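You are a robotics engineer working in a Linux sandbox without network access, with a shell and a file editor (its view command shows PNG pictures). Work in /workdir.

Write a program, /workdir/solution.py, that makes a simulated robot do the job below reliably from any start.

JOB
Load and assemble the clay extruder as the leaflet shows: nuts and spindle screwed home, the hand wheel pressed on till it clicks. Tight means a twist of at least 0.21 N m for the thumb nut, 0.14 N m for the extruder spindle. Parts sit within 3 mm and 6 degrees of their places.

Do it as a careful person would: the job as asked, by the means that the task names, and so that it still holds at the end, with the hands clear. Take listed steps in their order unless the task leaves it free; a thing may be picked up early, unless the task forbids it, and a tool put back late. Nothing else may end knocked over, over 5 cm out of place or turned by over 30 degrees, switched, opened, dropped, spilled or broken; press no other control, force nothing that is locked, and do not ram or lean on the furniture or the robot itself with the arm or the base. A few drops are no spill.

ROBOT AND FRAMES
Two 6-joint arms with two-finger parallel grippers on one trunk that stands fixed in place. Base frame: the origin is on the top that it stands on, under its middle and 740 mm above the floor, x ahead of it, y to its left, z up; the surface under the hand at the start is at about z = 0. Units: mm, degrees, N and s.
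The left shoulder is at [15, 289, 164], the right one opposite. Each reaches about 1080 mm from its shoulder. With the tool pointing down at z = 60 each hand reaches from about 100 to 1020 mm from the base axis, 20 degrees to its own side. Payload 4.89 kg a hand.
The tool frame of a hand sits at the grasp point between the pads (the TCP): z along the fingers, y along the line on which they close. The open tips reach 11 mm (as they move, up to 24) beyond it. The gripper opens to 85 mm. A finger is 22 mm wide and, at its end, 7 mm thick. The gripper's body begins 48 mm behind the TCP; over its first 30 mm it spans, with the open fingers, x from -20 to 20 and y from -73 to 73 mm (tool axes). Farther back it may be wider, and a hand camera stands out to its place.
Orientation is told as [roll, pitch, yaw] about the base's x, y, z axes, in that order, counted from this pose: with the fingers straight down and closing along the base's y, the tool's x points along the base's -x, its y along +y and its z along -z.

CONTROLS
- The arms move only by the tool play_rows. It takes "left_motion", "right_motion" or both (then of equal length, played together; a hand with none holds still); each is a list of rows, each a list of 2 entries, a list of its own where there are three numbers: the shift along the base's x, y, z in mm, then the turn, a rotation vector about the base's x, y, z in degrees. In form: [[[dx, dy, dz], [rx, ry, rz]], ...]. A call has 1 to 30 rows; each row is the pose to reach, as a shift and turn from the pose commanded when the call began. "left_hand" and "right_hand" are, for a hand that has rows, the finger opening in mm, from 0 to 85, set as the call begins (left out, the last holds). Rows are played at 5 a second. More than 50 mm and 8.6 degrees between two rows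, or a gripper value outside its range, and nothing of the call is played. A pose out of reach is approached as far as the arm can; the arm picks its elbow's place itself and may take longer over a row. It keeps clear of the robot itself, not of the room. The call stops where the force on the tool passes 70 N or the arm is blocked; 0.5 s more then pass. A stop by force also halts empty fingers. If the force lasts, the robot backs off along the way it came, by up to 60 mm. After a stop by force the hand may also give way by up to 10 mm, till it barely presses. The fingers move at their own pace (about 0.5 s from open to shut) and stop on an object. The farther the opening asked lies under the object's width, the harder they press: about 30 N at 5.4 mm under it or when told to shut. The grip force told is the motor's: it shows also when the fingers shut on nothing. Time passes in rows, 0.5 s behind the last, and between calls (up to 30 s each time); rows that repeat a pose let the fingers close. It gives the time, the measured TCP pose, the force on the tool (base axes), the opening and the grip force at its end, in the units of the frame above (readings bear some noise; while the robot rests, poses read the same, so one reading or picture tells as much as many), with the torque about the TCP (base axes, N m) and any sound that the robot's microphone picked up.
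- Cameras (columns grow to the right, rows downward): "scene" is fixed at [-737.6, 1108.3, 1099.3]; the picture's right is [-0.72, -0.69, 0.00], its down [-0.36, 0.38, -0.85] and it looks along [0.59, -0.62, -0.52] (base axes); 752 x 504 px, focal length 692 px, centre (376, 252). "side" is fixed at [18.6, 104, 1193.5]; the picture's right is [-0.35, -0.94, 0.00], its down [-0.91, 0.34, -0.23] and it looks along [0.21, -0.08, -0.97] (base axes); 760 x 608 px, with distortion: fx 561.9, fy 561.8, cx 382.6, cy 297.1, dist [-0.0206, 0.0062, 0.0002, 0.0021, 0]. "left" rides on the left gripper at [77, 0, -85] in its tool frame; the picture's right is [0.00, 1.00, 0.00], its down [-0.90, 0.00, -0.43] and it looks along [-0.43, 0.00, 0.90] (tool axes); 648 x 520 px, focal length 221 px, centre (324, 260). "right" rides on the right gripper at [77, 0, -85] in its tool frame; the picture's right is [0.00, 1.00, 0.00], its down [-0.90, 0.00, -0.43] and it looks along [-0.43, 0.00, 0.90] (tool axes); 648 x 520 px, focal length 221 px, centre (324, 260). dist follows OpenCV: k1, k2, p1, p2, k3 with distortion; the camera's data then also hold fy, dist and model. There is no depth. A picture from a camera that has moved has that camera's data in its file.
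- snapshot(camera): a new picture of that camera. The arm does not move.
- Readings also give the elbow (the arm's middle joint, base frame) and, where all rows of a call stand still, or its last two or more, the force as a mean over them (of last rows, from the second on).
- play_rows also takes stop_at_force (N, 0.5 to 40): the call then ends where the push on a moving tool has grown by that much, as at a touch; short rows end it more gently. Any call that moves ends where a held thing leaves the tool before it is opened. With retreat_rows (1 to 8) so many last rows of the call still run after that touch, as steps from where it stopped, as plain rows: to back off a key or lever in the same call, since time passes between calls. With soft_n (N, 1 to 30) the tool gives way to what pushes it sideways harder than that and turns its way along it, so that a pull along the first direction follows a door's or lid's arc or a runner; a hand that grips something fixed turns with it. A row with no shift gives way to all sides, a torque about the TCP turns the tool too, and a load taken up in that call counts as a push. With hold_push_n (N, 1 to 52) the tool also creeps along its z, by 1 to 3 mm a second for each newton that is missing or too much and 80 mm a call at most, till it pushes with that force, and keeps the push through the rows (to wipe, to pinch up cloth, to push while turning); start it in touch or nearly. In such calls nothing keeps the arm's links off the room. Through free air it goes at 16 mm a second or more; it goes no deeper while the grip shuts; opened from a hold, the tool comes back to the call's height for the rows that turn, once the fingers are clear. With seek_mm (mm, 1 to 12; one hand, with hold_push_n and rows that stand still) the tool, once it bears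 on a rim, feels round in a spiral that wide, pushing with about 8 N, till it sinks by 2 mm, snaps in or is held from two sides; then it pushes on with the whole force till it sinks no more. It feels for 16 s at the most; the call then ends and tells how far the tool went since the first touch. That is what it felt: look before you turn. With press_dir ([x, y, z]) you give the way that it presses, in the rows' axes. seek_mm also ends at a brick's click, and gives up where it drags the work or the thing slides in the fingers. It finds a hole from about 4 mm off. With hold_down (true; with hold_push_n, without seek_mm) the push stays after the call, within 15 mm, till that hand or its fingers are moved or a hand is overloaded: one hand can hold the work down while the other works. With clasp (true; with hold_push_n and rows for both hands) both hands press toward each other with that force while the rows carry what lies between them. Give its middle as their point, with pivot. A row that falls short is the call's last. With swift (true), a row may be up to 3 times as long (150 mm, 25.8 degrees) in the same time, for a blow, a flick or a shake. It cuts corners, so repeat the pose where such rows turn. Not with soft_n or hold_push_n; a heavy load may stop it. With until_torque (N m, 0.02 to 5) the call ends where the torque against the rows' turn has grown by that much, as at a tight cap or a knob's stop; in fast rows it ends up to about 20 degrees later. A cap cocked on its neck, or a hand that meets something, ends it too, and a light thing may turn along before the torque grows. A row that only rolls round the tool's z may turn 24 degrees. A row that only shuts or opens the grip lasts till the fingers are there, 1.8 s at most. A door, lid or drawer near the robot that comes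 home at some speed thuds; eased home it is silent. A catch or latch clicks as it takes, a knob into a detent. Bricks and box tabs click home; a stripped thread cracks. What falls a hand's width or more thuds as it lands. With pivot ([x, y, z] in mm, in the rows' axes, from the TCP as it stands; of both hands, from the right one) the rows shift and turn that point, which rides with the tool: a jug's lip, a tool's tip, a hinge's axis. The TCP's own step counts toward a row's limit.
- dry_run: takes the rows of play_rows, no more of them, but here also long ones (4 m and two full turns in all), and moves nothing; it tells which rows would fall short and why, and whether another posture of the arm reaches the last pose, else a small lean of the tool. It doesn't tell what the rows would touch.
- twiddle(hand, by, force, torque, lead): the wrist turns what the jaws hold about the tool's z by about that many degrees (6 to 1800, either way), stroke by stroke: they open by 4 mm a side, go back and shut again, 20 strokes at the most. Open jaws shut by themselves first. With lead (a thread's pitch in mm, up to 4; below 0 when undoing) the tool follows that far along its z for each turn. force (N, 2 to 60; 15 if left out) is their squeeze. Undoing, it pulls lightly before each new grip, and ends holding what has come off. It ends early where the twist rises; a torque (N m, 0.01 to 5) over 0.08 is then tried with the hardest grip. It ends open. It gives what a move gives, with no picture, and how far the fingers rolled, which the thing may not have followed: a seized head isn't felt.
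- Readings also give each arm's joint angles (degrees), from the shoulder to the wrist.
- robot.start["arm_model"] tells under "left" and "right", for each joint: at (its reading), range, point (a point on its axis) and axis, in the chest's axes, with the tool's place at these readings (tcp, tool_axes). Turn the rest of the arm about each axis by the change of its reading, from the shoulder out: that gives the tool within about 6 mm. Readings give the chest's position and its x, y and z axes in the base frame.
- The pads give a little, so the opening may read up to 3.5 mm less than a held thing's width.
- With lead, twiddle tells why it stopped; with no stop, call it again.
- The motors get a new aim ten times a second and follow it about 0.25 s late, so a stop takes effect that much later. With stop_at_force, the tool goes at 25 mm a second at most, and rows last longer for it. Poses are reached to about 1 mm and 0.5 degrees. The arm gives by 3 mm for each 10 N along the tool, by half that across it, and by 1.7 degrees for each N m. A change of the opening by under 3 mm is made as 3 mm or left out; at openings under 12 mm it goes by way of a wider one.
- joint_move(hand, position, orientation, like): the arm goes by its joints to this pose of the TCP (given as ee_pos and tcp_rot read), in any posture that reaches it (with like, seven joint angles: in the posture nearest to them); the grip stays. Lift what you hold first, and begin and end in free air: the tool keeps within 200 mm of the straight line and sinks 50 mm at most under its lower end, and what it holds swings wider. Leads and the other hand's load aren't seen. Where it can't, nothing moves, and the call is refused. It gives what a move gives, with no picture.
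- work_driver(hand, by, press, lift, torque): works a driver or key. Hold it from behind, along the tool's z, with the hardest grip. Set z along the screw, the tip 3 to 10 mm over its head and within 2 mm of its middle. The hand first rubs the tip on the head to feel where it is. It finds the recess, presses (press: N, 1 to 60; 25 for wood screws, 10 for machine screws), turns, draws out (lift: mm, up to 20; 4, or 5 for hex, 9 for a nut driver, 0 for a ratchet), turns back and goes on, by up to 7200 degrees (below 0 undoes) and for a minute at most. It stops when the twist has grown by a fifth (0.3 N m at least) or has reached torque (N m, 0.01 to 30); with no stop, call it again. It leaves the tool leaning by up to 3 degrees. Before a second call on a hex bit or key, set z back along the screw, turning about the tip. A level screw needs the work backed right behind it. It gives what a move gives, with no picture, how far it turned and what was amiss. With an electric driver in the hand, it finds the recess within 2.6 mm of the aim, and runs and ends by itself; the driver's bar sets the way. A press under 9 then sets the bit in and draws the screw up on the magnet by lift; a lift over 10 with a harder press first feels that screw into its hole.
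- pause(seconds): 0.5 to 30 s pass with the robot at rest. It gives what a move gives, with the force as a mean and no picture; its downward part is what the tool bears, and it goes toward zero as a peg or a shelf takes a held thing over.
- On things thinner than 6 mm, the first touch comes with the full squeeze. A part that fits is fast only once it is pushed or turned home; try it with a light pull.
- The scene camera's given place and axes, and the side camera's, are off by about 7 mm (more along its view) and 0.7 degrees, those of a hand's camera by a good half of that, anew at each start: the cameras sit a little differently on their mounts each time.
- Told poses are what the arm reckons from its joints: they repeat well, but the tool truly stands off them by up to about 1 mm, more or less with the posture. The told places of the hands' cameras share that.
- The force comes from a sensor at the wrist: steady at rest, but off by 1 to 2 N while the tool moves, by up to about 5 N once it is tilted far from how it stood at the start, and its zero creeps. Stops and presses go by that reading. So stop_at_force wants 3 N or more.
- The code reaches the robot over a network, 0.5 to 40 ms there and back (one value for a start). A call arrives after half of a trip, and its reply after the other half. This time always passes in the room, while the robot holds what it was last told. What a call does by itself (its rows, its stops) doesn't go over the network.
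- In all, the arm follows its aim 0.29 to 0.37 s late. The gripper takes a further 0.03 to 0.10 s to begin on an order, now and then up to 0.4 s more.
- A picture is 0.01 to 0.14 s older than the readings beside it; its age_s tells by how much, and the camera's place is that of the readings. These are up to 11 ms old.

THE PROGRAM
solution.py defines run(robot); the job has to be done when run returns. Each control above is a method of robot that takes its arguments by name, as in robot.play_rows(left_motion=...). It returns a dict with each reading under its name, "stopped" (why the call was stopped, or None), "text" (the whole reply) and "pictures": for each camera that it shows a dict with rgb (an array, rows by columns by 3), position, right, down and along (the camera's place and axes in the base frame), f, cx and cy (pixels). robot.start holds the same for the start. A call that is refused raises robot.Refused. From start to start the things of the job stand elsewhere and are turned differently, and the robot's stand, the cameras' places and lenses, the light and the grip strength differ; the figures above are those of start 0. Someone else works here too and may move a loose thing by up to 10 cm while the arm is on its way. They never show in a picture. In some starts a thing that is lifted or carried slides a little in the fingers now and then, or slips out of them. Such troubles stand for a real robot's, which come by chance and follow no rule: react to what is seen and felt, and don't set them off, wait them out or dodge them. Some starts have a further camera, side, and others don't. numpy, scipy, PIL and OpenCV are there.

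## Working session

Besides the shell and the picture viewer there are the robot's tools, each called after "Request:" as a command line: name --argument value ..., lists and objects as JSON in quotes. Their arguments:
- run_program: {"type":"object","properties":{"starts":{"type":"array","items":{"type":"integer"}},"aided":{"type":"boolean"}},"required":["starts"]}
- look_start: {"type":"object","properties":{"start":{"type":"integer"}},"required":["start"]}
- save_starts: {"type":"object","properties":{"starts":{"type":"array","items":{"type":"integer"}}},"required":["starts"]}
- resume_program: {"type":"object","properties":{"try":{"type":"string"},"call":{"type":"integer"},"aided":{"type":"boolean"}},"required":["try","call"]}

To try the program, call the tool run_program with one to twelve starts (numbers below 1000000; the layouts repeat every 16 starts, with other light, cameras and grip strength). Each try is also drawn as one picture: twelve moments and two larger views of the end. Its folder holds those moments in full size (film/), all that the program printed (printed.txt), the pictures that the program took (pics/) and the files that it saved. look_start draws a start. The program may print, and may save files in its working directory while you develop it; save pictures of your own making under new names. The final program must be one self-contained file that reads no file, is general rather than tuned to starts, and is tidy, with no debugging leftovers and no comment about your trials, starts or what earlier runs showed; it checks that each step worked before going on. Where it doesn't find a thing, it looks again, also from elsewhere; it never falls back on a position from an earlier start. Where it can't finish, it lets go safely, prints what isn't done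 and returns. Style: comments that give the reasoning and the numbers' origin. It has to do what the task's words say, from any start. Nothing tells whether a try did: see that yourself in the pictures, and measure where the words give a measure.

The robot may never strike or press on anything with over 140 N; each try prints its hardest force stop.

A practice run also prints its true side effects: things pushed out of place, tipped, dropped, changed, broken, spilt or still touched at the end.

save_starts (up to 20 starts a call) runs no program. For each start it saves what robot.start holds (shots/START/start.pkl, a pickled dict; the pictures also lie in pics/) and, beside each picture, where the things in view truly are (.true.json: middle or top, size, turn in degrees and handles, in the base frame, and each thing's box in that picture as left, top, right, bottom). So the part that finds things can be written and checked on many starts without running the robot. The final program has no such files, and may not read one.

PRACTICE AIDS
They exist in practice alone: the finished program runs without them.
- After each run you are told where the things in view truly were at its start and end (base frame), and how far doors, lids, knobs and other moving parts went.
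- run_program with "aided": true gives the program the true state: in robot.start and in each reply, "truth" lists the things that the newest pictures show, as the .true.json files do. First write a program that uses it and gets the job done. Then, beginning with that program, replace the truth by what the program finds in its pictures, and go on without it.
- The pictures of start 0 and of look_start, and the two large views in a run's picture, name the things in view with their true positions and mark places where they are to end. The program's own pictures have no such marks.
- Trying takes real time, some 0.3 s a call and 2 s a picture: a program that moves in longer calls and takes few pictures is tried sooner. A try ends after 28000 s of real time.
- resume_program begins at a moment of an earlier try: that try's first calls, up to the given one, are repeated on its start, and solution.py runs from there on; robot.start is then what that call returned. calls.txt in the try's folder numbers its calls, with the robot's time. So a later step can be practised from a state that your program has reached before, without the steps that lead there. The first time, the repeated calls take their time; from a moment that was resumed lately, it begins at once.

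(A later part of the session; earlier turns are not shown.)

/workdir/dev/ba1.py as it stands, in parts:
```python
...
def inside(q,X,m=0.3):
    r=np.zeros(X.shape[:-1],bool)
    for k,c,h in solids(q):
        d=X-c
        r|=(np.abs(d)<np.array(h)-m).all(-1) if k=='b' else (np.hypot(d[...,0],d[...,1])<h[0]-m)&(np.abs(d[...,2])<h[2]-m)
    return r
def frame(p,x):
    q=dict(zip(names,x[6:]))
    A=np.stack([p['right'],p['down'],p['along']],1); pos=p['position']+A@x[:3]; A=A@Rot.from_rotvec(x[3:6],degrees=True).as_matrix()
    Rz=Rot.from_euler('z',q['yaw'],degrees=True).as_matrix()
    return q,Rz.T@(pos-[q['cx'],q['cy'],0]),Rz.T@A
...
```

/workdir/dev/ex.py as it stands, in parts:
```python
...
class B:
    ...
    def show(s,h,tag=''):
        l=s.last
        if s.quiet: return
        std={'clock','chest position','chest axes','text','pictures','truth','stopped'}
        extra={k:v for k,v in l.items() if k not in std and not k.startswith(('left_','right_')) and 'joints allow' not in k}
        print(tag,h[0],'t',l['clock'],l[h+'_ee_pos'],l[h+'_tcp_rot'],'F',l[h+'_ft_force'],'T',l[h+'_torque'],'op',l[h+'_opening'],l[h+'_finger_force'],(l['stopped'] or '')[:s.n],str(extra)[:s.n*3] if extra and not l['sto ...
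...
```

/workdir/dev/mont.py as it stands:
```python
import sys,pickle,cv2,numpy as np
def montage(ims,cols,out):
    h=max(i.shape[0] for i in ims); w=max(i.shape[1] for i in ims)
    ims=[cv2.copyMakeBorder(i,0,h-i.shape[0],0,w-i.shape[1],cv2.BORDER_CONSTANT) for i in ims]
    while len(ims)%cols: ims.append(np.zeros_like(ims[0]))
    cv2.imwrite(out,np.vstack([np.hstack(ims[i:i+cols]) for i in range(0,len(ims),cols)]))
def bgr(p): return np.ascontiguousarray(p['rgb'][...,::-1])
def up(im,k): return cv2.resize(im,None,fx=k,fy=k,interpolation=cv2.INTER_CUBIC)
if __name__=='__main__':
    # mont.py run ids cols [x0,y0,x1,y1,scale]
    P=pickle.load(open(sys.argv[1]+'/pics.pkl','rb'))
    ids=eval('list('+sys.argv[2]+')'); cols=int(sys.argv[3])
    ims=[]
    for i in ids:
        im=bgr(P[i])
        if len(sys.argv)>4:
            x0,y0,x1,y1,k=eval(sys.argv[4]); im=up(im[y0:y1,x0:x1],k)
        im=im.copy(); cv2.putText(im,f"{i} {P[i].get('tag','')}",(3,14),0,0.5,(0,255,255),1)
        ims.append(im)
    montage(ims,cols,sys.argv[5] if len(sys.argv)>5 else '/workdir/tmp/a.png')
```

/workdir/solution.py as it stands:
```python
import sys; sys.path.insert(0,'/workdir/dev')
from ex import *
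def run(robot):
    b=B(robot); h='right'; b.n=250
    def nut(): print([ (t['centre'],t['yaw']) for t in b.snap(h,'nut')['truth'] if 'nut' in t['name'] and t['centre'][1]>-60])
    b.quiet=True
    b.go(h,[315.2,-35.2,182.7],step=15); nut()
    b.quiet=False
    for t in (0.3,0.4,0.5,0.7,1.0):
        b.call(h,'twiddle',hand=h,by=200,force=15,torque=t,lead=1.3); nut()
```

View /workdir/tmp/a.png

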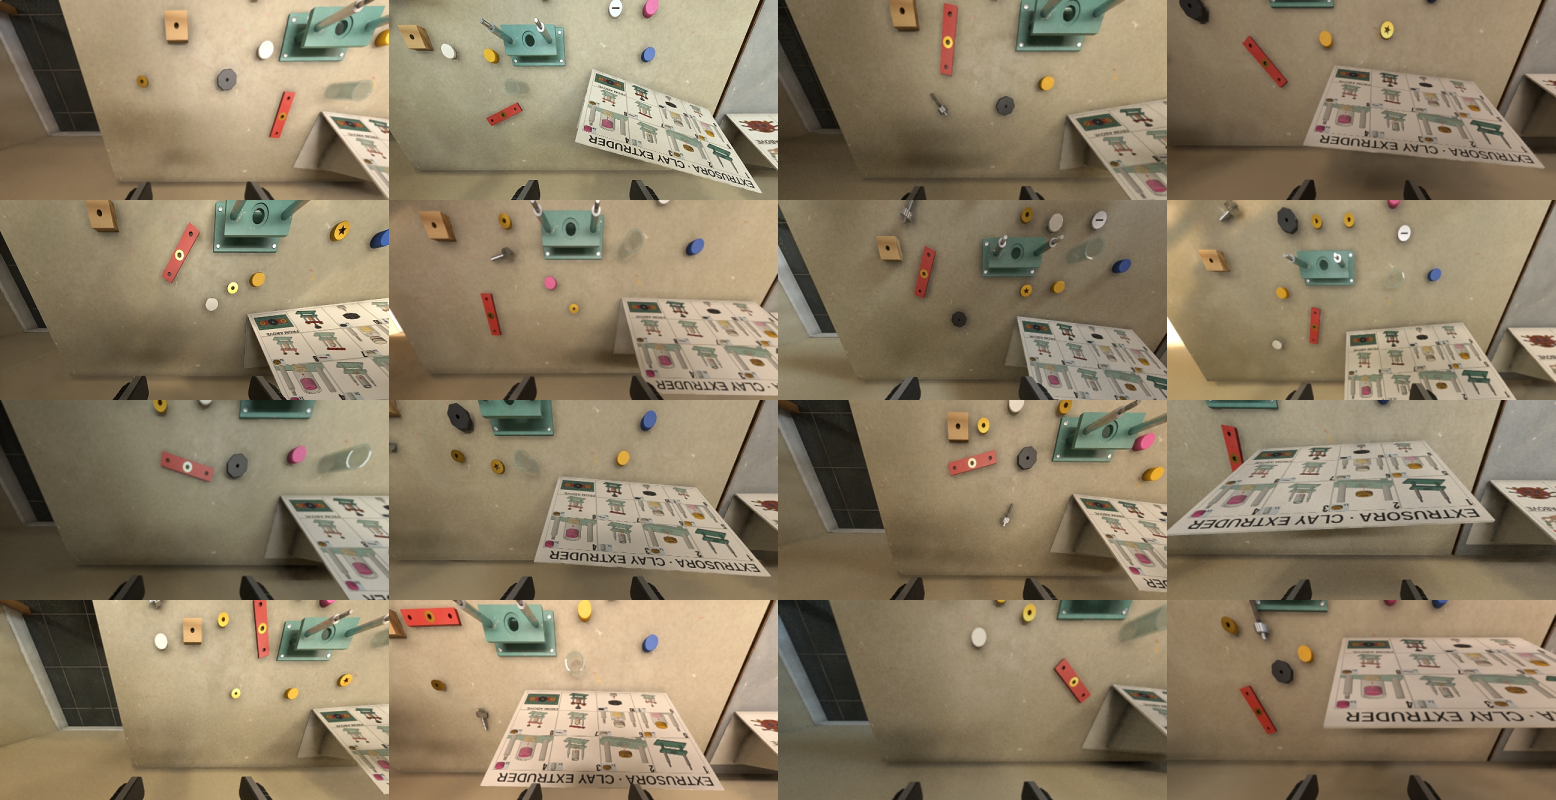

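```bash
mkdir -p /workdir/src; cd /workdir; cat > src/a_geometry.py <<'E'
"""Load and assemble the clay extruder in the leaflet's order.

The hand cameras survey the table and are calibrated on the bolted-down stand. Each part is then
looked at closely, picked up, measured in the fingers, lowered by feel and checked in its seat.
Units are mm, degrees, N and N m. Sizes were measured in calibrated hand-camera pictures unless a
comment says otherwise.
"""
import itertools
from dataclasses import dataclass

import cv2
import numpy as np
from scipy.ndimage import map_coordinates
from scipy.spatial.transform import Rotation

# ---------------------------------------------------------------------------------------------
# Geometry
# ---------------------------------------------------------------------------------------------

UP = np.array([0.0, 0.0, 1.0])
DOWN = np.diag([-1.0, 1.0, -1.0])       # the tool's axes at roll, pitch and yaw 0


class Failure(Exception):
    """A step didn't work; the text says why."""


def turn(vector):
    return Rotation.from_rotvec(vector, degrees=True).as_matrix()


def spin(angle):
    return turn(angle * UP)


def unit(vectors):
    return vectors / np.linalg.norm(vectors, axis=-1, keepdims=True)


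def turn_between(a, b):
    """The angle between two orientations."""
    return np.degrees(np.arccos(np.clip((np.sum(a * b) - 1) / 2, -1, 1)))


def ring(radius, z, count):
    angles = np.arange(count) * 2 * np.pi / count
    return np.stack([radius * np.cos(angles), radius * np.sin(angles), np.full(count, z)], axis=1)


class Pose:
    """A frame: origin p, and axes in the columns of R."""

    def __init__(self, p=(0, 0, 0), R=np.eye(3)):
        self.p, self.R = np.array(p, float), R

    def __matmul__(self, other):
        return Pose(self.out_of(other.p), self.R @ other.R)

    def inverse(self):
        return Pose(-self.p @ self.R, self.R.T)

    def out_of(self, points):
        return points @ self.R.T + self.p

    def into(self, points):
        return (points - self.p) @ self.R

    def shifted(self, shift):
        return Pose(self.p + shift, self.R)

    def raised(self, height):
        return self.shifted(height * UP)

    def backed(self, distance):
        return self.shifted(-distance * self.axis)

    @property
    def axis(self):
        return self.R[:, 2]

    @property
    def tilt(self):
        """The angle between the z axis and the plumb line, whichever end is up."""
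        return np.degrees(np.arccos(min(1.0, abs(self.R[2, 2]))))


@dataclass
class Solid:
    """A box, or a cylinder along z, by its middle and half sizes."""
    pose: Pose
    half: tuple
    round: bool

    def placed(self, pose):
        return Solid(pose @ self.pose, self.half, self.round)

    def distance(self, points):
        """From the surface to each point; below zero inside."""
        local = np.abs(self.pose.into(points))
        if self.round:
            local[..., 0] = np.hypot(local[..., 0], local[..., 1])
            local[..., 1] = -np.inf
        over = local - self.half
        return np.linalg.norm(np.maximum(over, 0), axis=-1) + np.minimum(over.max(axis=-1), 0)


def box(length, width, bottom, top, x=0, y=0):
    half = (length / 2, width / 2, (top - bottom) / 2)
    return Solid(Pose((x, y, (bottom + top) / 2)), half, False)


def cylinder(diameter, bottom, top, x=0, y=0):
    half = (diameter / 2, diameter / 2, (top - bottom) / 2)
    return Solid(Pose((x, y, (bottom + top) / 2)), half, True)

E
cat > src/d_motion.py <<'E'

# ---------------------------------------------------------------------------------------------
# Moving an arm
# ---------------------------------------------------------------------------------------------

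TABLE = box(4000, 4000, -100, 0)
TRAVEL_GAP = 14     # kept from all things while crossing the table: survey error plus cut corners
LEAST_GAP = 0.5     # on the slow way in and out; the hand's model has its own margins


def fingertip(opening):
    """How far the tips reach beyond the TCP: the fingers swing on links of 57.5 mm."""
    return np.sqrt(57.5 ** 2 - (opening / 2 - 5.7) ** 2) - 33


def hand_balls(opening):
    """Balls (x, y, z, radius) in the tool frame that cover the hand, more amply toward the back."""
    y, z = opening / 2, fingertip(opening)
    finger = [(x, y + 3.5, z - 3.5, 3.5) for x in (-7.5, 0, 7.5)]
    finger += [(x, y + 7, z - back, 7.5) for x in (-5, 5) for back in (13, 23, 33)]
    finger += [(x, y + 17, z - 53, 16) for x in (-7, 7)]
    finger += [(0, 25, -72, 24), (0, 53, -80, 25)]
    body = [(0, 0, -back, 46) for back in (112, 145, 178)]
    fittings = [(-40, 0, -100, 29), (55, 0, -112, 20), (81, 0, -96, 28)]    # side box and camera
    mirrored = [(x, -y, z, radius) for x, y, z, radius in finger]
    return np.array(finger + mirrored + body + fittings)


class Arm:
    """One arm: its shape, collision-free routes, and the robot's calls that move it.

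    The link lengths and joint ranges are those of robot.start["arm_model"]. They serve to keep
    the wrist off the room; whether the robot is in its own way is left to dry_run.
    """

    def __init__(self, robot, name):
        self.robot, self.name, self.reply = robot, name, robot.start
        self.side = 1 if name == "left" else -1
        self.base = np.array([60.0, 420.0 * self.side, 164.0])

    def reading(self, key):
        return self.reply[f"{self.name}_{key}"]

    @property
    def pose(self):
        angles = Rotation.from_euler("xyz", self.reading("tcp_rot"), degrees=True)
        return Pose(self.reading("ee_pos"), angles.as_matrix() @ DOWN)

    def wrist(self, p, axis):
        """The wrist's centre, the arm's forward and sideways directions, and joint 5's axis."""
        centre = p - 242 * axis
        x, y, _ = centre - self.base
        heading = np.arctan2(y, x) + self.side * np.arcsin(min(1.0, 134 / np.hypot(x, y)))
        forward = np.array([np.cos(heading), np.sin(heading), 0])
        sideways = np.array([-forward[1], forward[0], 0])
        return centre, forward, sideways, unit(np.cross(axis, sideways))

    def roll(self, pose):
        """The last joint's angle, counted like yaw."""
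        hinge = self.wrist(pose.p, pose.axis)[3]
        return np.degrees(np.arctan2(-hinge @ pose.R[:, 1], -hinge @ pose.R[:, 0]))

    def rolled(self, p, roll, axis=-UP):
        """The pose with this tool axis and this angle of the last joint."""
        x = -self.wrist(np.array(p, float), axis)[3]
        return Pose(p, np.stack([x, np.cross(axis, x), axis], axis=1) @ spin(-roll))

    def link_balls(self, pose):
        """Balls that cover wrist and forearm, or None where the joints can't take the pose."""
        centre, forward, sideways, hinge = self.wrist(pose.p, pose.axis)
        bend = centre - 100 * hinge
        ahead, above = (bend - self.base) @ forward, (bend - self.base)[2]
        span = np.hypot(ahead, above)
        near_singular = abs(pose.axis @ sideways) > 0.9 or (centre - self.base) @ forward < 60
        if near_singular or not 130 < span < 790 or abs(self.roll(pose)) > 168:
            return None
        lift = np.arctan2(above, ahead) + np.arccos((425 ** 2 - 392 ** 2 + span ** 2) / (850 * span))
        elbow = self.base + 425 * (np.cos(lift) * forward + np.sin(lift) * UP)
        forearm = np.linspace(bend + 127 * self.side * sideways, elbow, 6)
        centres = np.vstack([centre, bend, (centre + bend) / 2, (bend + forearm[0]) / 2, forearm])
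        return np.column_stack([centres, np.full(len(centres), 70)])

    def gaps(self, poses, opening, solids, load=None):
        """The least gap to each solid over these poses; load holds balls in the tool frame."""
        links = [self.link_balls(pose) for pose in poses]
        if any(balls is None for balls in links):
            return np.full(len(solids), -np.inf)
        hand = hand_balls(opening) if load is None else np.vstack([hand_balls(opening), load])
        balls = np.vstack(links + [np.column_stack([pose.out_of(hand[:, :3]), hand[:, 3]])
                                   for pose in poses])
        return np.array([(solid.distance(balls[:, :3]) - balls[:, 3]).min() for solid in solids])

    def line(self, start, end, step=40):
        """Poses from after start to end; the last joint turns the way that its range allows."""
        rolls = self.roll(start), self.roll(end)
        count = int(np.linalg.norm(end.p - start.p) / step + 1)
        while True:
            poses = [self.rolled(start.p + s * (end.p - start.p), rolls[0] + s * (rolls[1] - rolls[0]),
                                 unit(start.axis + s * (end.axis - start.axis)))
                     for s in np.arange(1, count + 1) / count]
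            widest = max(turn_between(a.R, b.R) for a, b in zip([start] + poses, poses))
            if widest < 8.3 or count > 150:       # a row may turn by 8.6 degrees
                return poses
            count = int(count * widest / 8) + 1

    def rows(self, poses):
        """The poses as rows, counted from where the tool is, with no jump at half a turn."""
        now, rows, last = self.pose, [], np.zeros(3)
        for pose in poses:
            vector = Rotation.from_matrix(pose.R @ now.R.T).as_rotvec(degrees=True)
            if np.linalg.norm(vector - last) > 180 and np.linalg.norm(vector) > 1:
                vector = vector - 360 * unit(vector)
            rows.append([(pose.p - now.p).tolist(), vector.tolist()])
            last = vector
        return {f"{self.name}_motion": rows}

    def reaches(self, legs):
        """Ask the robot whether it can follow these legs; each is thinned to fit 30 rows."""
        poses = []
        for leg in legs:
            poses += leg[::-1][::-(-len(leg) // (30 // len(legs)))][::-1]
        try:
            return "every row is in reach" in self.robot.dry_run(**self.rows(poses))["text"]
        except self.robot.Refused:
            return False

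    def legs(self, corners):
        return [self.line(a, b) for a, b in zip(corners, corners[1:])]

    def hub(self, height, roll=0):
        """A pose well away from the mast and both arm bases, where the tool can turn freely."""
        return self.rolled((360, 170 * self.side, height), roll)

    def could_reach(self, poses):
        """Whether the robot can take these poses in turn when it comes from well above."""
        above = poses[0].raised(max(0, 330 - poses[0].p[2]))
        start = self.pose.raised(max(0, 330 - self.pose.p[2]))
        return self.reaches(self.legs([self.pose, start, self.hub(330, self.roll(above)), above] + poses))

    def route(self, end, opening, solids, load=None):
        """Legs up, across and down to end, at the lowest height that clears everything."""
        start = self.pose
        if np.linalg.norm(end.p[:2] - start.p[:2]) < 12 and turn_between(start.R, end.R) < 8:
            legs = self.legs([start, end])
            if self.gaps(legs[0], opening, solids).min() > LEAST_GAP and self.reaches(legs):
                return legs
        lowest = max(start.p[2], end.p[2])
        heights = [lowest] + [z for z in (130, 180, 230, 280, 330, 380, 430) if z > lowest]
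        for by_hub, height in itertools.product((False, True), heights):
            tops = [pose.raised(height - pose.p[2]) for pose in (start, end)]
            hubs = [self.hub(height, self.roll(top)) for top in tops] if by_hub else []
            legs = self.legs([start, tops[0]] + hubs + [tops[1], end])
            across = [tops[0]] + sum(legs[1:-1], [])
            if (self.gaps(across, opening, solids, load).min() > TRAVEL_GAP
                    and self.gaps(legs[-1], opening, solids).min() > LEAST_GAP
                    and self.reaches(legs)):
                return legs
        return None

    def call(self, control, **arguments):
        """Run a control of the robot; returns why it was stopped, or None."""
        self.reply = getattr(self.robot, control)(**arguments)
        return self.reply["stopped"]

    def follow(self, poses, **options):
        for first in range(0, len(poses), 30):
            stopped = self.call("play_rows", **self.rows(poses[first:first + 30]), **options)
            if stopped:
                return stopped
        return None

    def slide(self, end, step=20, **options):
        """A straight move; returns why it was stopped, or None."""
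        return self.follow(self.line(self.pose, end, step), **options)

    def settle(self, pose):
        """Take out the millimetre by which a move misses its pose."""
        for _ in range(3):
            if np.linalg.norm(pose.p - self.pose.p) < 0.25 and turn_between(pose.R, self.pose.R) < 0.2:
                return
            self.slide(pose)

    def travel(self, end, solids, load=None):
        legs = self.route(end, self.reading("opening"), solids, load)
        if legs is None:
            raise Failure(f"the {self.name} hand finds no free way")
        for leg in legs:
            idle = len(leg) == 1 and np.linalg.norm(leg[0].p - self.pose.p) < 2 and leg is not legs[-1]
            if not idle and self.follow(self.line(self.pose, leg[-1])):
                raise Failure(f"the {self.name} hand was stopped on its way: {self.reply['stopped']}")

    def grip(self, opening):
        self.follow([self.pose] * 3, **{f"{self.name}_hand": float(np.clip(opening, 0, 85))})

E
cat > dev/collect.py <<'E'
import sys,pickle,time
exec(open('/workdir/src/a_geometry.py').read()); exec(open('/workdir/src/d_motion.py').read())
def run(robot):
    arms={h:Arm(robot,h) for h in('left','right')}; pics=[]; T={}
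    def note(tr):
        for t in tr or []:
            k=t['name']
            if k=='thumb nut':
                k='thumb nut A' if 'thumb nut A' not in T or np.hypot(*np.subtract(T['thumb nut A']['centre'],t['centre'])[:2])<20 else 'thumb nut B'
            T[k]=t
    note(robot.start['truth'])
    def snap(a,tag):
        r=robot.snapshot(camera=a.name); p=dict(r['pictures'][a.name]); note(r['truth'])
        p.update(tag=tag,cam=a.name,truth=r['truth'],tool=(a.pose.p,a.pose.R),opening=a.reading('opening')); pics.append(p)
    high=[box(4000,4000,-100,270)]
    def park(a,sol): a.travel(a.rolled((400,430*a.side,330),0),sol)
    try:
        park(arms['right'],high)
        for h in ('left','right'):
            a=arms[h]
            for x,y,yaw in ((470,360,0),(520,100,0),(260,120,0),(330,330,0),(300,270,140)):
                try: a.travel(Pose((x,y*a.side,320),spin(yaw*a.side)@DOWN),high); snap(a,'survey')
                except Failure as e: print(h,x,y,e)
            park(a,high)
        S=np.array(T['blue clay billet']['centre'],float)*[1,1,0]+[-20,-325,0]
        L=T['leaflet']; LP=Pose((*L['centre'][:2],0),spin(L['yaw']))
        slab=Solid(Pose((0,0,133),turn([-35,0,0])),(218,12,170),False)
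        fixed=[TABLE,slab.placed(LP),box(436,100,0,140,y=50).placed(LP)]+[s.placed(Pose(S)) for s in (box(90,160,0,8),box(60,132,55,66),cylinder(15,0,169,y=50),cylinder(15,0,169,y=-50))]
        def sol(skip=None):
            return fixed+[(box(*t['size'][:2],0,t['size'][2]) if k in('extruder yoke','spindle rest') else cylinder(70,0,26) if k=='extruder spindle' else cylinder(t['size'][0],0,t['size'][2])).placed(Pose((*t['centre'][:2],0),spin(t['yaw']))) for k,t in T.items() if k not in('leaflet',skip)]
        for h in ('left','right'):
            a=arms[h]
            for i,roll in enumerate((0,-75,-150,150,75,20)):
                p=a.rolled(S+[0,0,(215,265)[i%2]],roll); p=p.shifted(-35*p.R[:,0])
                try: a.travel(p,sol()); snap(a,'stand')
                except Failure as e: print(h,roll,e)
            park(a,sol())
        rng=np.random.default_rng(1); last=None
        for k,t in sorted(T.items(),key=lambda kt:kt[1]['centre'][1]):
            if k in('leaflet','spindle rest','blue clay billet'): continue
            c=np.array(t['centre'],float); a=arms['left' if c[1]>0 else 'right']; t0=time.time(); n=0
            if last is not None and last is not a: park(last,sol())
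            last=a; w=min(t['size'][:2])+18; a.grip(w); S_=sol(k)
            C=[]
            for yaw in range(0,360,20):
                for lean in (0,20,-20,35,-35):
                    R=spin(yaw)@turn([0,lean,0])@DOWN; g=Pose((c[0],c[1],(50 if 'barrel' in k else 5)+11*np.sin(np.radians(abs(lean)))),R).backed(fingertip(w))
                    gp=a.gaps([g,g.backed(30),g.backed(60)],w,S_)
                    if gp.min()>.5: C.append((abs(lean)*10+np.sum(np.maximum(0,20-gp[1:])**2)+rng.uniform(0,30),lean,g))
            for _,lean,g in sorted(C,key=lambda c:c[0]):
                n+=1
                if a.could_reach([g.backed(60),g]): break
            else: print('NO GRASP',k,c,n); continue
            if n>1 or lean: print(k,c,'lean',lean,'tries',n,'of',len(C),round(time.time()-t0,1))
            try: a.travel(g.backed(60),sol()); snap(a,'hover '+k)
            except Failure as e: print(k,e)
    finally:
        pickle.dump(dict(pics=pics,T=T),open('data.pkl','wb'))
E
echo "exec(open('/workdir/dev/collect.py').read())" > solution.py
python3 - <<'E'
import pickle
exec(open('/workdir/src/a_geometry.py').read()); exec(open('/workdir/src/d_motion.py').read())
class R: start=pickle.load(open('/workdir/shots/0/start.pkl','rb'))
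for h in('left','right'):
    a=Arm(R,h); print(a.roll(a.pose),a.link_balls(a.pose).round(),R.start[h+'_elbow'],turn_between(a.rolled(a.pose.p,a.roll(a.pose),a.pose.axis).R,a.pose.R))
    print(a.roll(Pose(a.pose.p,spin(30)@DOWN)))
E
```

```text
18.864743541695265 [[550. 111. 585.  70.]
 [455. 143. 585.  70.]
 [503. 127. 585.  70.]
 [476. 203. 585.  70.]
 [496. 264. 585.  70.]
 [423. 290. 584.  70.]
 [349. 317. 584.  70.]
 [275. 344. 584.  70.]
 [201. 370. 583.  70.]
 [128. 397. 583.  70.]] [124.8, 389.9, 583.1] 0.0
48.86474354169526
11.512262489012729 [[ 509. -375.  573.   70.]
 [ 411. -355.  573.   70.]
 [ 460. -365.  573.   70.]
 [ 399. -417.  573.   70.]
 [ 386. -479.  573.   70.]
 [ 309. -465.  575.   70.]
 [ 232. -451.  578.   70.]
 [ 155. -436.  580.   70.]
 [  78. -422.  582.   70.]
 [   1. -408.  585.   70.]] [2.0, -401.0, 585.0] 1.2074182697257333e-06
41.610901949401146
```

Request:
run_program --starts '[16,17,20,27]' --aided true

```text
start 16: the program ran to its end; ended at 209 s after 216 calls; force stops 0; side effects: none; picture: runs/014_start16/film.png
truly, at the start (base frame, mm): star die middle [95.0, 28.0, 6.0], turned 18.0 degrees; extruder barrel middle [429.0, 5.0, 37.0], turned -76.0 degrees; pink clay billet middle [293.0, 327.0, 11.0], turned -26.0 degrees; yellow clay billet middle [316.0, 74.0, 11.0], turned 41.0 degrees; extruder piston middle [339.0, -209.0, 10.0], turned 179.0 degrees; extruder yoke middle [496.0, -122.0, 5.0], turned 176.0 degrees; thumb nut middle [235.0, -247.0, 8.0], turned -174.0 degrees; thumb nut middle [403.0, -519.0, 8.0], turned 71.0 degrees; extruder spindle middle [154.0, -136.0, 11.0], turned 167.0 degrees; hand wheel middle [401.0, -296.0, 10.0], turned 28.0 degrees; leaflet middle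 [603.0, 189.0, 133.0], turned -97.0 degrees
truly, at the end (base frame, mm): star die middle [95.0, 28.0, 6.0], turned 18.0 degrees; extruder barrel middle [429.0, 5.0, 37.0], turned -76.0 degrees; pink clay billet middle [293.0, 327.0, 11.0], turned -26.0 degrees; yellow clay billet middle [316.0, 74.0, 11.0], turned 41.0 degrees; extruder piston middle [339.0, -209.0, 10.0], turned 179.0 degrees; extruder yoke middle [496.0, -122.0, 5.0], turned 176.0 degrees; thumb nut middle [235.0, -247.0, 8.0], turned -174.0 degrees; thumb nut middle [403.0, -519.0, 8.0], turned 71.0 degrees; extruder spindle middle [154.0, -136.0, 11.0], turned 167.0 degrees; hand wheel middle [401.0, -296.0, 10.0], turned 28.0 degrees; clay flower middle [265.0, 732.0, 29.0], turned -90.0 degrees; clay bird middle [265.0, 801.0, 33.0], turned -90.0 degrees; clay apple middle [195.0, 732.0, 30.0], turned -90.0 degrees; ornament stand middle [265.0, 800.0, 11.0], turned -90.0 degrees; clay flower middle [195.0, 800.0, 29.0], turned -90.0 degrees; small candle middle [335.0, 800.0, 37.0], turned -90.0 degrees
thumb nut A [ 235. -247.    8.] lean 20 tries 17 of 47 2.2
star die [95. 28.  6.] lean 0 tries 4 of 78 1.0

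start 17: the program ran to its end; ended at 216 s after 200 calls; force stops 0; side effects: none; picture: runs/014_start17/film.png
truly, at the start (base frame, mm): star die middle [135.0, 109.0, 6.0], turned 43.0 degrees; extruder barrel middle [370.0, -101.0, 37.0], turned 169.0 degrees; pink clay billet middle [185.0, 275.0, 11.0], turned 106.0 degrees; yellow clay billet middle [286.0, -171.0, 11.0], turned -37.0 degrees; extruder piston middle [275.0, -290.0, 10.0], turned -117.0 degrees; extruder yoke middle [454.0, -181.0, 5.0], turned -67.0 degrees; thumb nut middle [86.0, -50.0, 8.0], turned 162.0 degrees; thumb nut middle [154.0, 1.0, 8.0], turned -163.0 degrees; extruder spindle middle [-3.0, -233.0, 11.0], turned -157.0 degrees; hand wheel middle [188.0, -457.0, 10.0], turned 94.0 degrees; leaflet middle [470.0, 302.0, 133.0], turned -106.0 degrees; blue clay billet middle [285.0, 290.0, 11.0], turned -90.0 degrees
truly, at the end (base frame, mm): star die middle [135.0, 109.0, 6.0], turned 43.0 degrees; extruder barrel middle [370.0, -101.0, 37.0], turned 169.0 degrees; pink clay billet middle [185.0, 275.0, 11.0], turned 106.0 degrees; yellow clay billet middle [286.0, -171.0, 11.0], turned -37.0 degrees; extruder piston middle [275.0, -290.0, 10.0], turned -117.0 degrees; extruder yoke middle [454.0, -181.0, 5.0], turned -67.0 degrees; thumb nut middle [86.0, -50.0, 8.0], turned 162.0 degrees; thumb nut middle [154.0, 1.0, 8.0], turned -163.0 degrees; extruder spindle middle [-3.0, -233.0, 11.0], turned -157.0 degrees; hand wheel middle [188.0, -457.0, 10.0], turned 94.0 degrees; ribbon die middle [185.0, 185.0, 6.0], turned -90.0 degrees; blue clay billet middle [285.0, 290.0, 11.0], turned -90.0 degrees; leaflet middle [470.0, 302.0, 133.0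], turned -106.0 degrees; spindle rest middle [245.0, -370.0, 12.0], turned -90.0 degrees
hand wheel [ 188. -457.   10.] lean 35 tries 8 of 20 1.4
extruder spindle [  -3. -233.   11.] lean 20 tries 1 of 33 0.5
pink clay billet [185. 275.  11.] lean -20 tries 1 of 33 0.5

start 20: the program ran to its end; ended at 217 s after 204 calls; force stops 0; side effects: none; picture: runs/014_start20/film.png
truly, at the start (base frame, mm): star die middle [320.0, 134.0, 6.0], turned 170.0 degrees; extruder barrel middle [191.0, -7.0, 37.0], turned 114.0 degrees; pink clay billet middle [141.0, 293.0, 11.0], turned -123.0 degrees; yellow clay billet middle [421.0, -45.0, 11.0], turned -122.0 degrees; extruder piston middle [482.0, -163.0, 10.0], turned 79.0 degrees; extruder yoke middle [367.0, -250.0, 5.0], turned 145.0 degrees; thumb nut middle [440.0, -108.0, 8.0], turned -136.0 degrees; thumb nut middle [243.0, -104.0, 8.0], turned -49.0 degrees; extruder spindle middle [175.0, -185.0, 11.0], turned -179.0 degrees; hand wheel middle [214.0, -484.0, 10.0], turned -1.0 degrees; leaflet middle [582.0, 166.0, 133.0], turned -83.0 degrees; blue clay billet middle [335.0, 240.0, 11.0], turned -90.0 degrees
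truly, at the end (base frame, mm): star die middle [320.0, 134.0, 6.0], turned 170.0 degrees; extruder barrel middle [191.0, -7.0, 37.0], turned 114.0 degrees; pink clay billet middle [141.0, 293.0, 11.0], turned -123.0 degrees; yellow clay billet middle [421.0, -45.0, 11.0], turned -122.0 degrees; extruder piston middle [482.0, -163.0, 10.0], turned 79.0 degrees; extruder yoke middle [367.0, -250.0, 5.0], turned 145.0 degrees; thumb nut middle [440.0, -108.0, 8.0], turned -136.0 degrees; thumb nut middle [243.0, -104.0, 8.0], turned -49.0 degrees; extruder spindle middle [175.0, -185.0, 11.0], turned -179.0 degrees; hand wheel middle [214.0, -484.0, 10.0], turned -1.0 degrees; clay flower middle [265.0, 732.0, 29.0], turned -90.0 degrees; clay bird middle [265.0, 801.0, 33.0], turned -90.0 degrees; clay apple middle [195.0, 732.0, 30.0], turned -90.0 degrees; ornament stand middle [265.0, 800.0, 11.0], turned -90.0 degrees; clay flower middle [195.0, 800.0, 29.0], turned -90.0 degrees; small candle middle [335.0, 800.0, 37.0], turned -90.0 degrees
hand wheel [ 214. -484.   10.] lean 20 tries 5 of 24 1.1
pink clay billet [141. 293.  11.] lean -20 tries 2 of 25 0.7

start 27: the program ran to its end; ended at 194 s after 212 calls; force stops 0; side effects: none; picture: runs/014_start27/film.png
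truly, at the start (base frame, mm): star die middle [178.0, 396.0, 6.0], turned -25.0 degrees; extruder barrel middle [-7.0, 156.0, 37.0], turned -9.0 degrees; pink clay billet middle [70.0, 104.0, 11.0], turned -120.0 degrees; yellow clay billet middle [250.0, 214.0, 11.0], turned -41.0 degrees; extruder piston middle [181.0, 144.0, 10.0], turned -172.0 degrees; extruder yoke middle [408.0, -40.0, 5.0], turned -7.0 degrees; thumb nut middle [400.0, -339.0, 8.0], turned -78.0 degrees; thumb nut middle [245.0, -412.0, 8.0], turned -102.0 degrees; extruder spindle middle [241.0, -210.0, 11.0], turned -39.0 degrees; hand wheel middle [190.0, -116.0, 10.0], turned -86.0 degrees; leaflet middle [473.0, 243.0, 133.0], turned -87.0 degrees; blue clay billet middle [285.0, 340.0, 11.0], turned -90.0 degrees
truly, at the end (base frame, mm): star die middle [178.0, 396.0, 6.0], turned -25.0 degrees; extruder barrel middle [-7.0, 156.0, 37.0], turned -9.0 degrees; pink clay billet middle [70.0, 104.0, 11.0], turned -120.0 degrees; yellow clay billet middle [250.0, 214.0, 11.0], turned -41.0 degrees; extruder piston middle [181.0, 144.0, 10.0], turned -172.0 degrees; extruder yoke middle [408.0, -40.0, 5.0], turned -7.0 degrees; thumb nut middle [400.0, -339.0, 8.0], turned -78.0 degrees; thumb nut middle [245.0, -412.0, 8.0], turned -102.0 degrees; extruder spindle middle [241.0, -210.0, 11.0], turned -39.0 degrees; hand wheel middle [190.0, -116.0, 10.0], turned -86.0 degrees; blue clay billet middle [285.0, 340.0, 11.0], turned -90.0 degrees; ribbon die middle [185.0, 235.0, 6.0], turned -90.0 degrees; leaflet middle [473.0, 243.0, 133.0], turned -87.0 degrees; spindle rest middle [245.0, -320.0, 12.0], turned -90.0 degrees; clay flower middle [215.0, 832.0, 29.0], turned -90.0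 degrees; clay apple middle [145.0, 832.0, 30.0], turned -90.0 degrees
thumb nut B [ 245. -412.    8.] lean -20 tries 1 of 30 0.5
ribbon die [185. 235.   6.] lean 20 tries 18 of 52 2.4
star die [178. 396.   6.] lean 35 tries 9 of 21 1.6
```

```bash
cd /workdir; cat > dev/data.py <<'E'
import sys,pickle,glob,cv2,numpy as np
sys.path.insert(0,'/workdir/dev')
from mont import montage,bgr,up
def load(s):
    f=sorted(glob.glob(f'/workdir/runs/01[45]_start{s}/data.pkl'))[-1]; return pickle.load(open(f,'rb'))
def starts(): return sorted(int(f.split('start')[1].split('/')[0]) for f in glob.glob('/workdir/runs/01[45]_start*/data.pkl'))
E
python3 - <<'E'
import sys; sys.path.insert(0,'dev')
from data import *
D=load(27); P=[p for p in D['pics'] if not p['tag'].startswith('hover')]
montage([cv2.resize(bgr(p)[:330],None,fx=.7,fy=.7,interpolation=cv2.INTER_AREA) for p in P[:16]],4,'tmp/a.png')
ims=[]
for s in starts():
    P={p['tag']:p for p in load(s)['pics'] if p['tag'].startswith('hover')}
    ims+=[up(bgr(P[k])[190:310,264:384],1.4) for k in sorted(P)]
montage(ims,11,'tmp/b.png')
E
```

```text
(no output)
```

View /workdir/tmp/a.png

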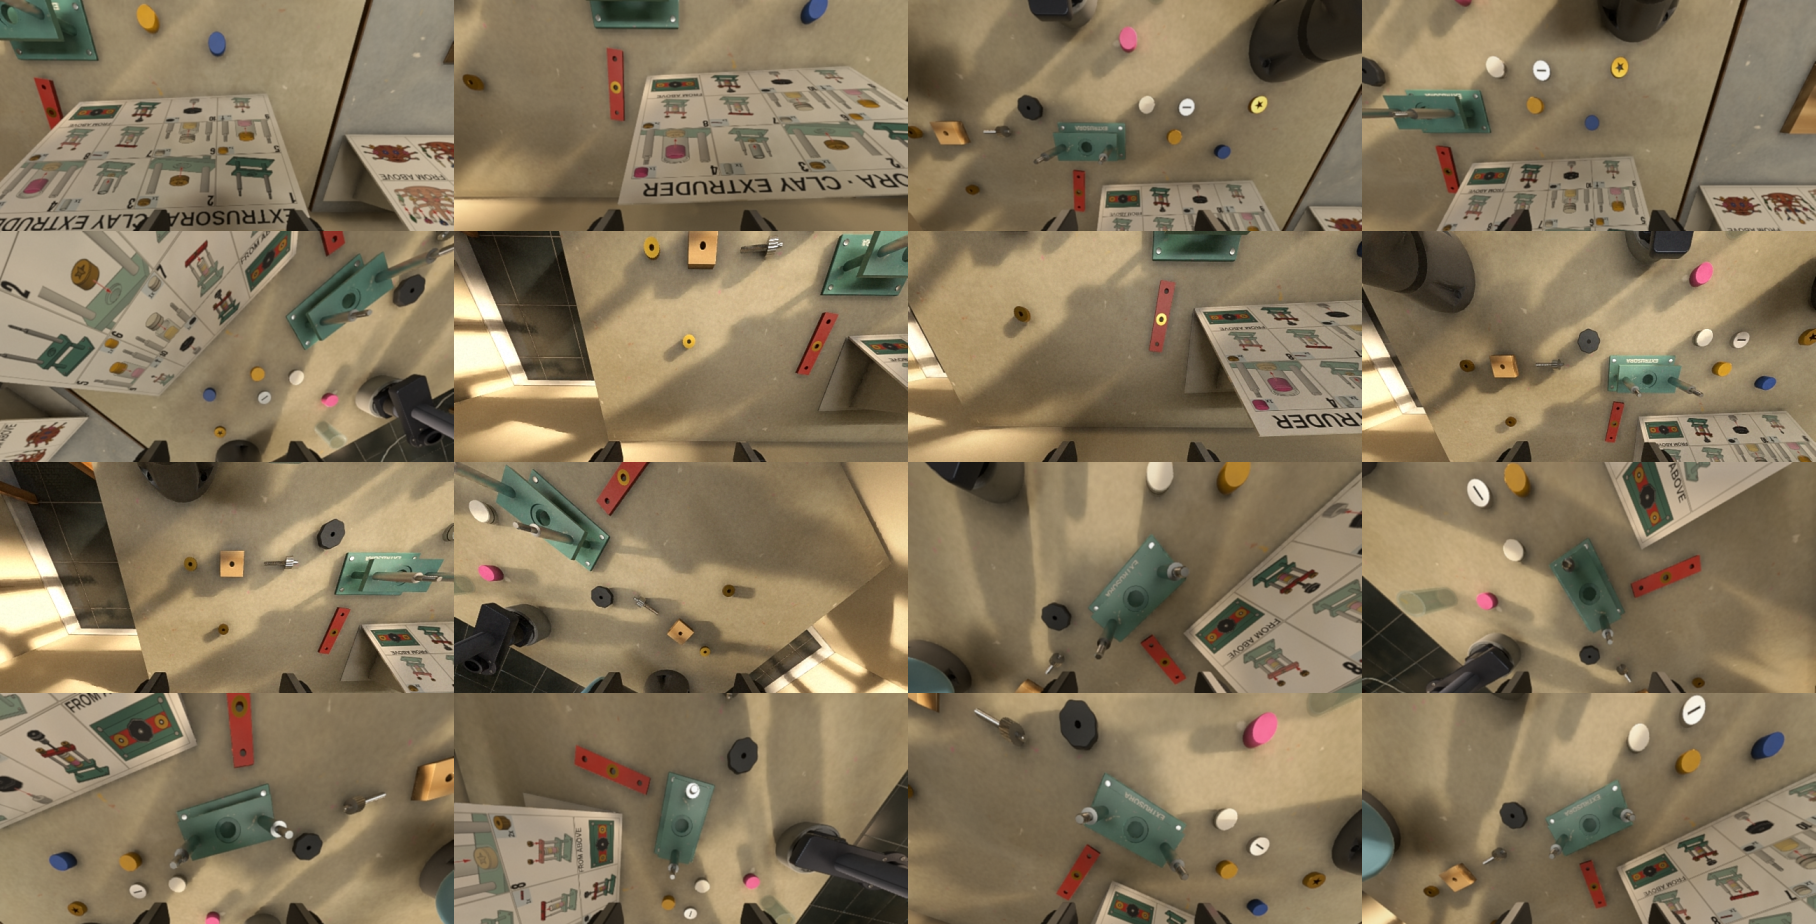

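View /workdir/tmp/b.png

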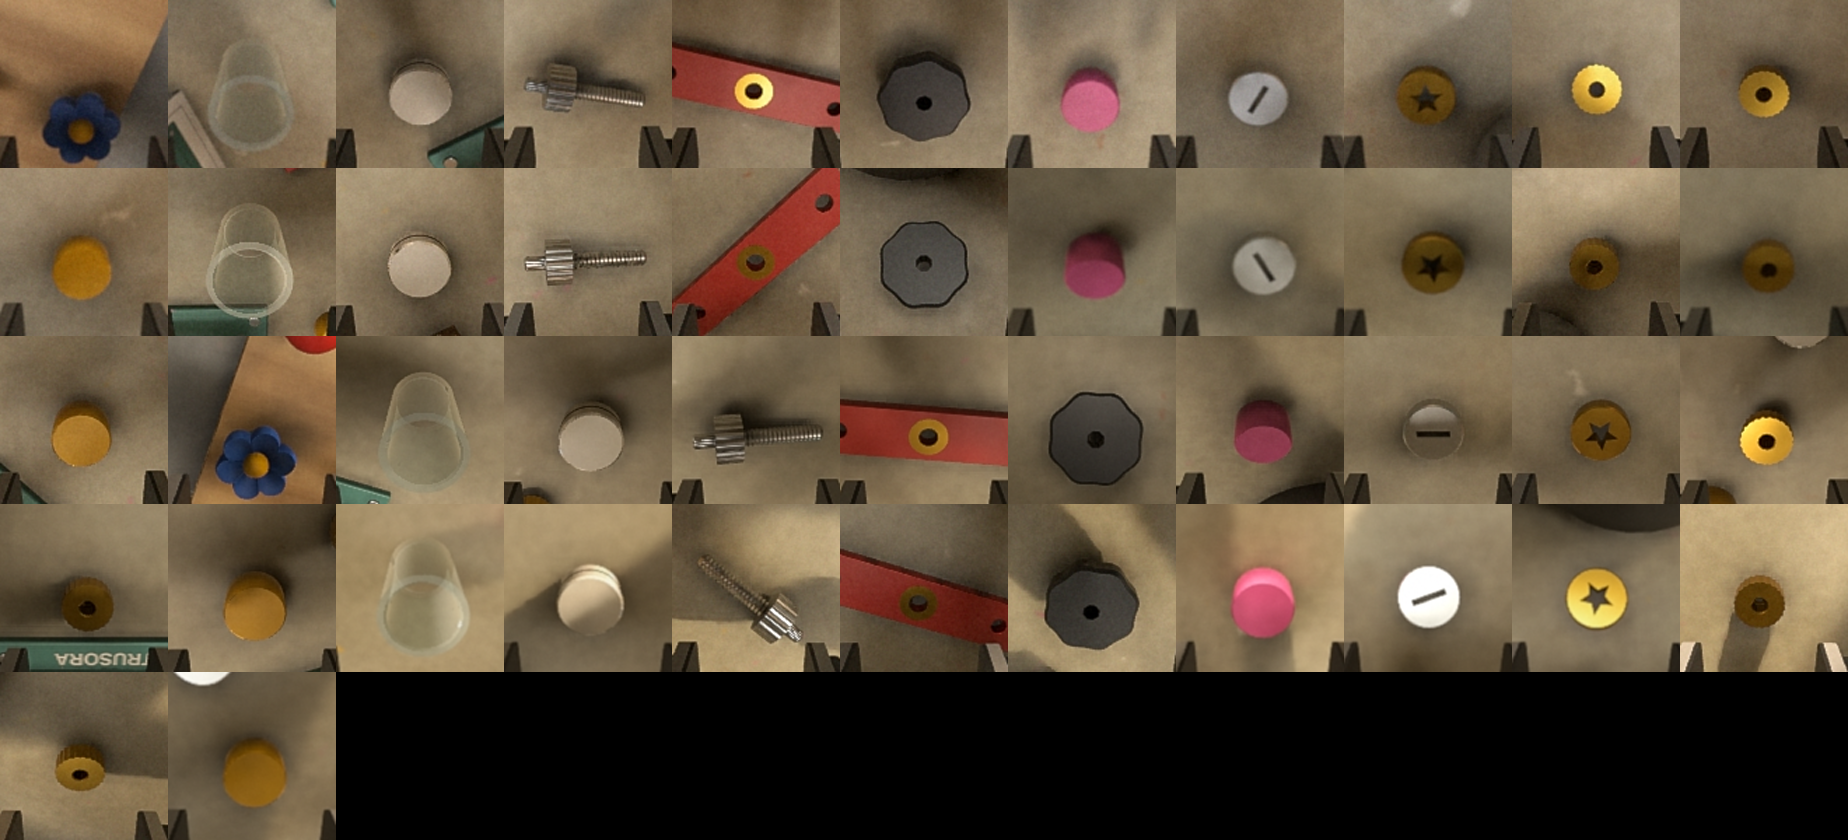

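```bash
cd /workdir; sed -i 's/((470,360,0),(520,100,0),(260,120,0),(330,330,0),(300,270,140))/((440,150,0),(260,120,0),(340,330,0),(280,130,-90),(280,280,90),(300,270,140))/; s/            k=t\[.name.\]$/            k=t["name"]\n            if abs(t["centre"][1])>640: continue/; s/            if n>1 or lean: print/            if n>25: print/' dev/collect.py; grep -n "640\|n>25" dev/collect.py | cut -c1-80
```

```text
8:            if abs(t["centre"][1])>640: continue
55:            if n>25: print(k,c,'lean',lean,'tries',n,'of',len(C),round(time.t
```

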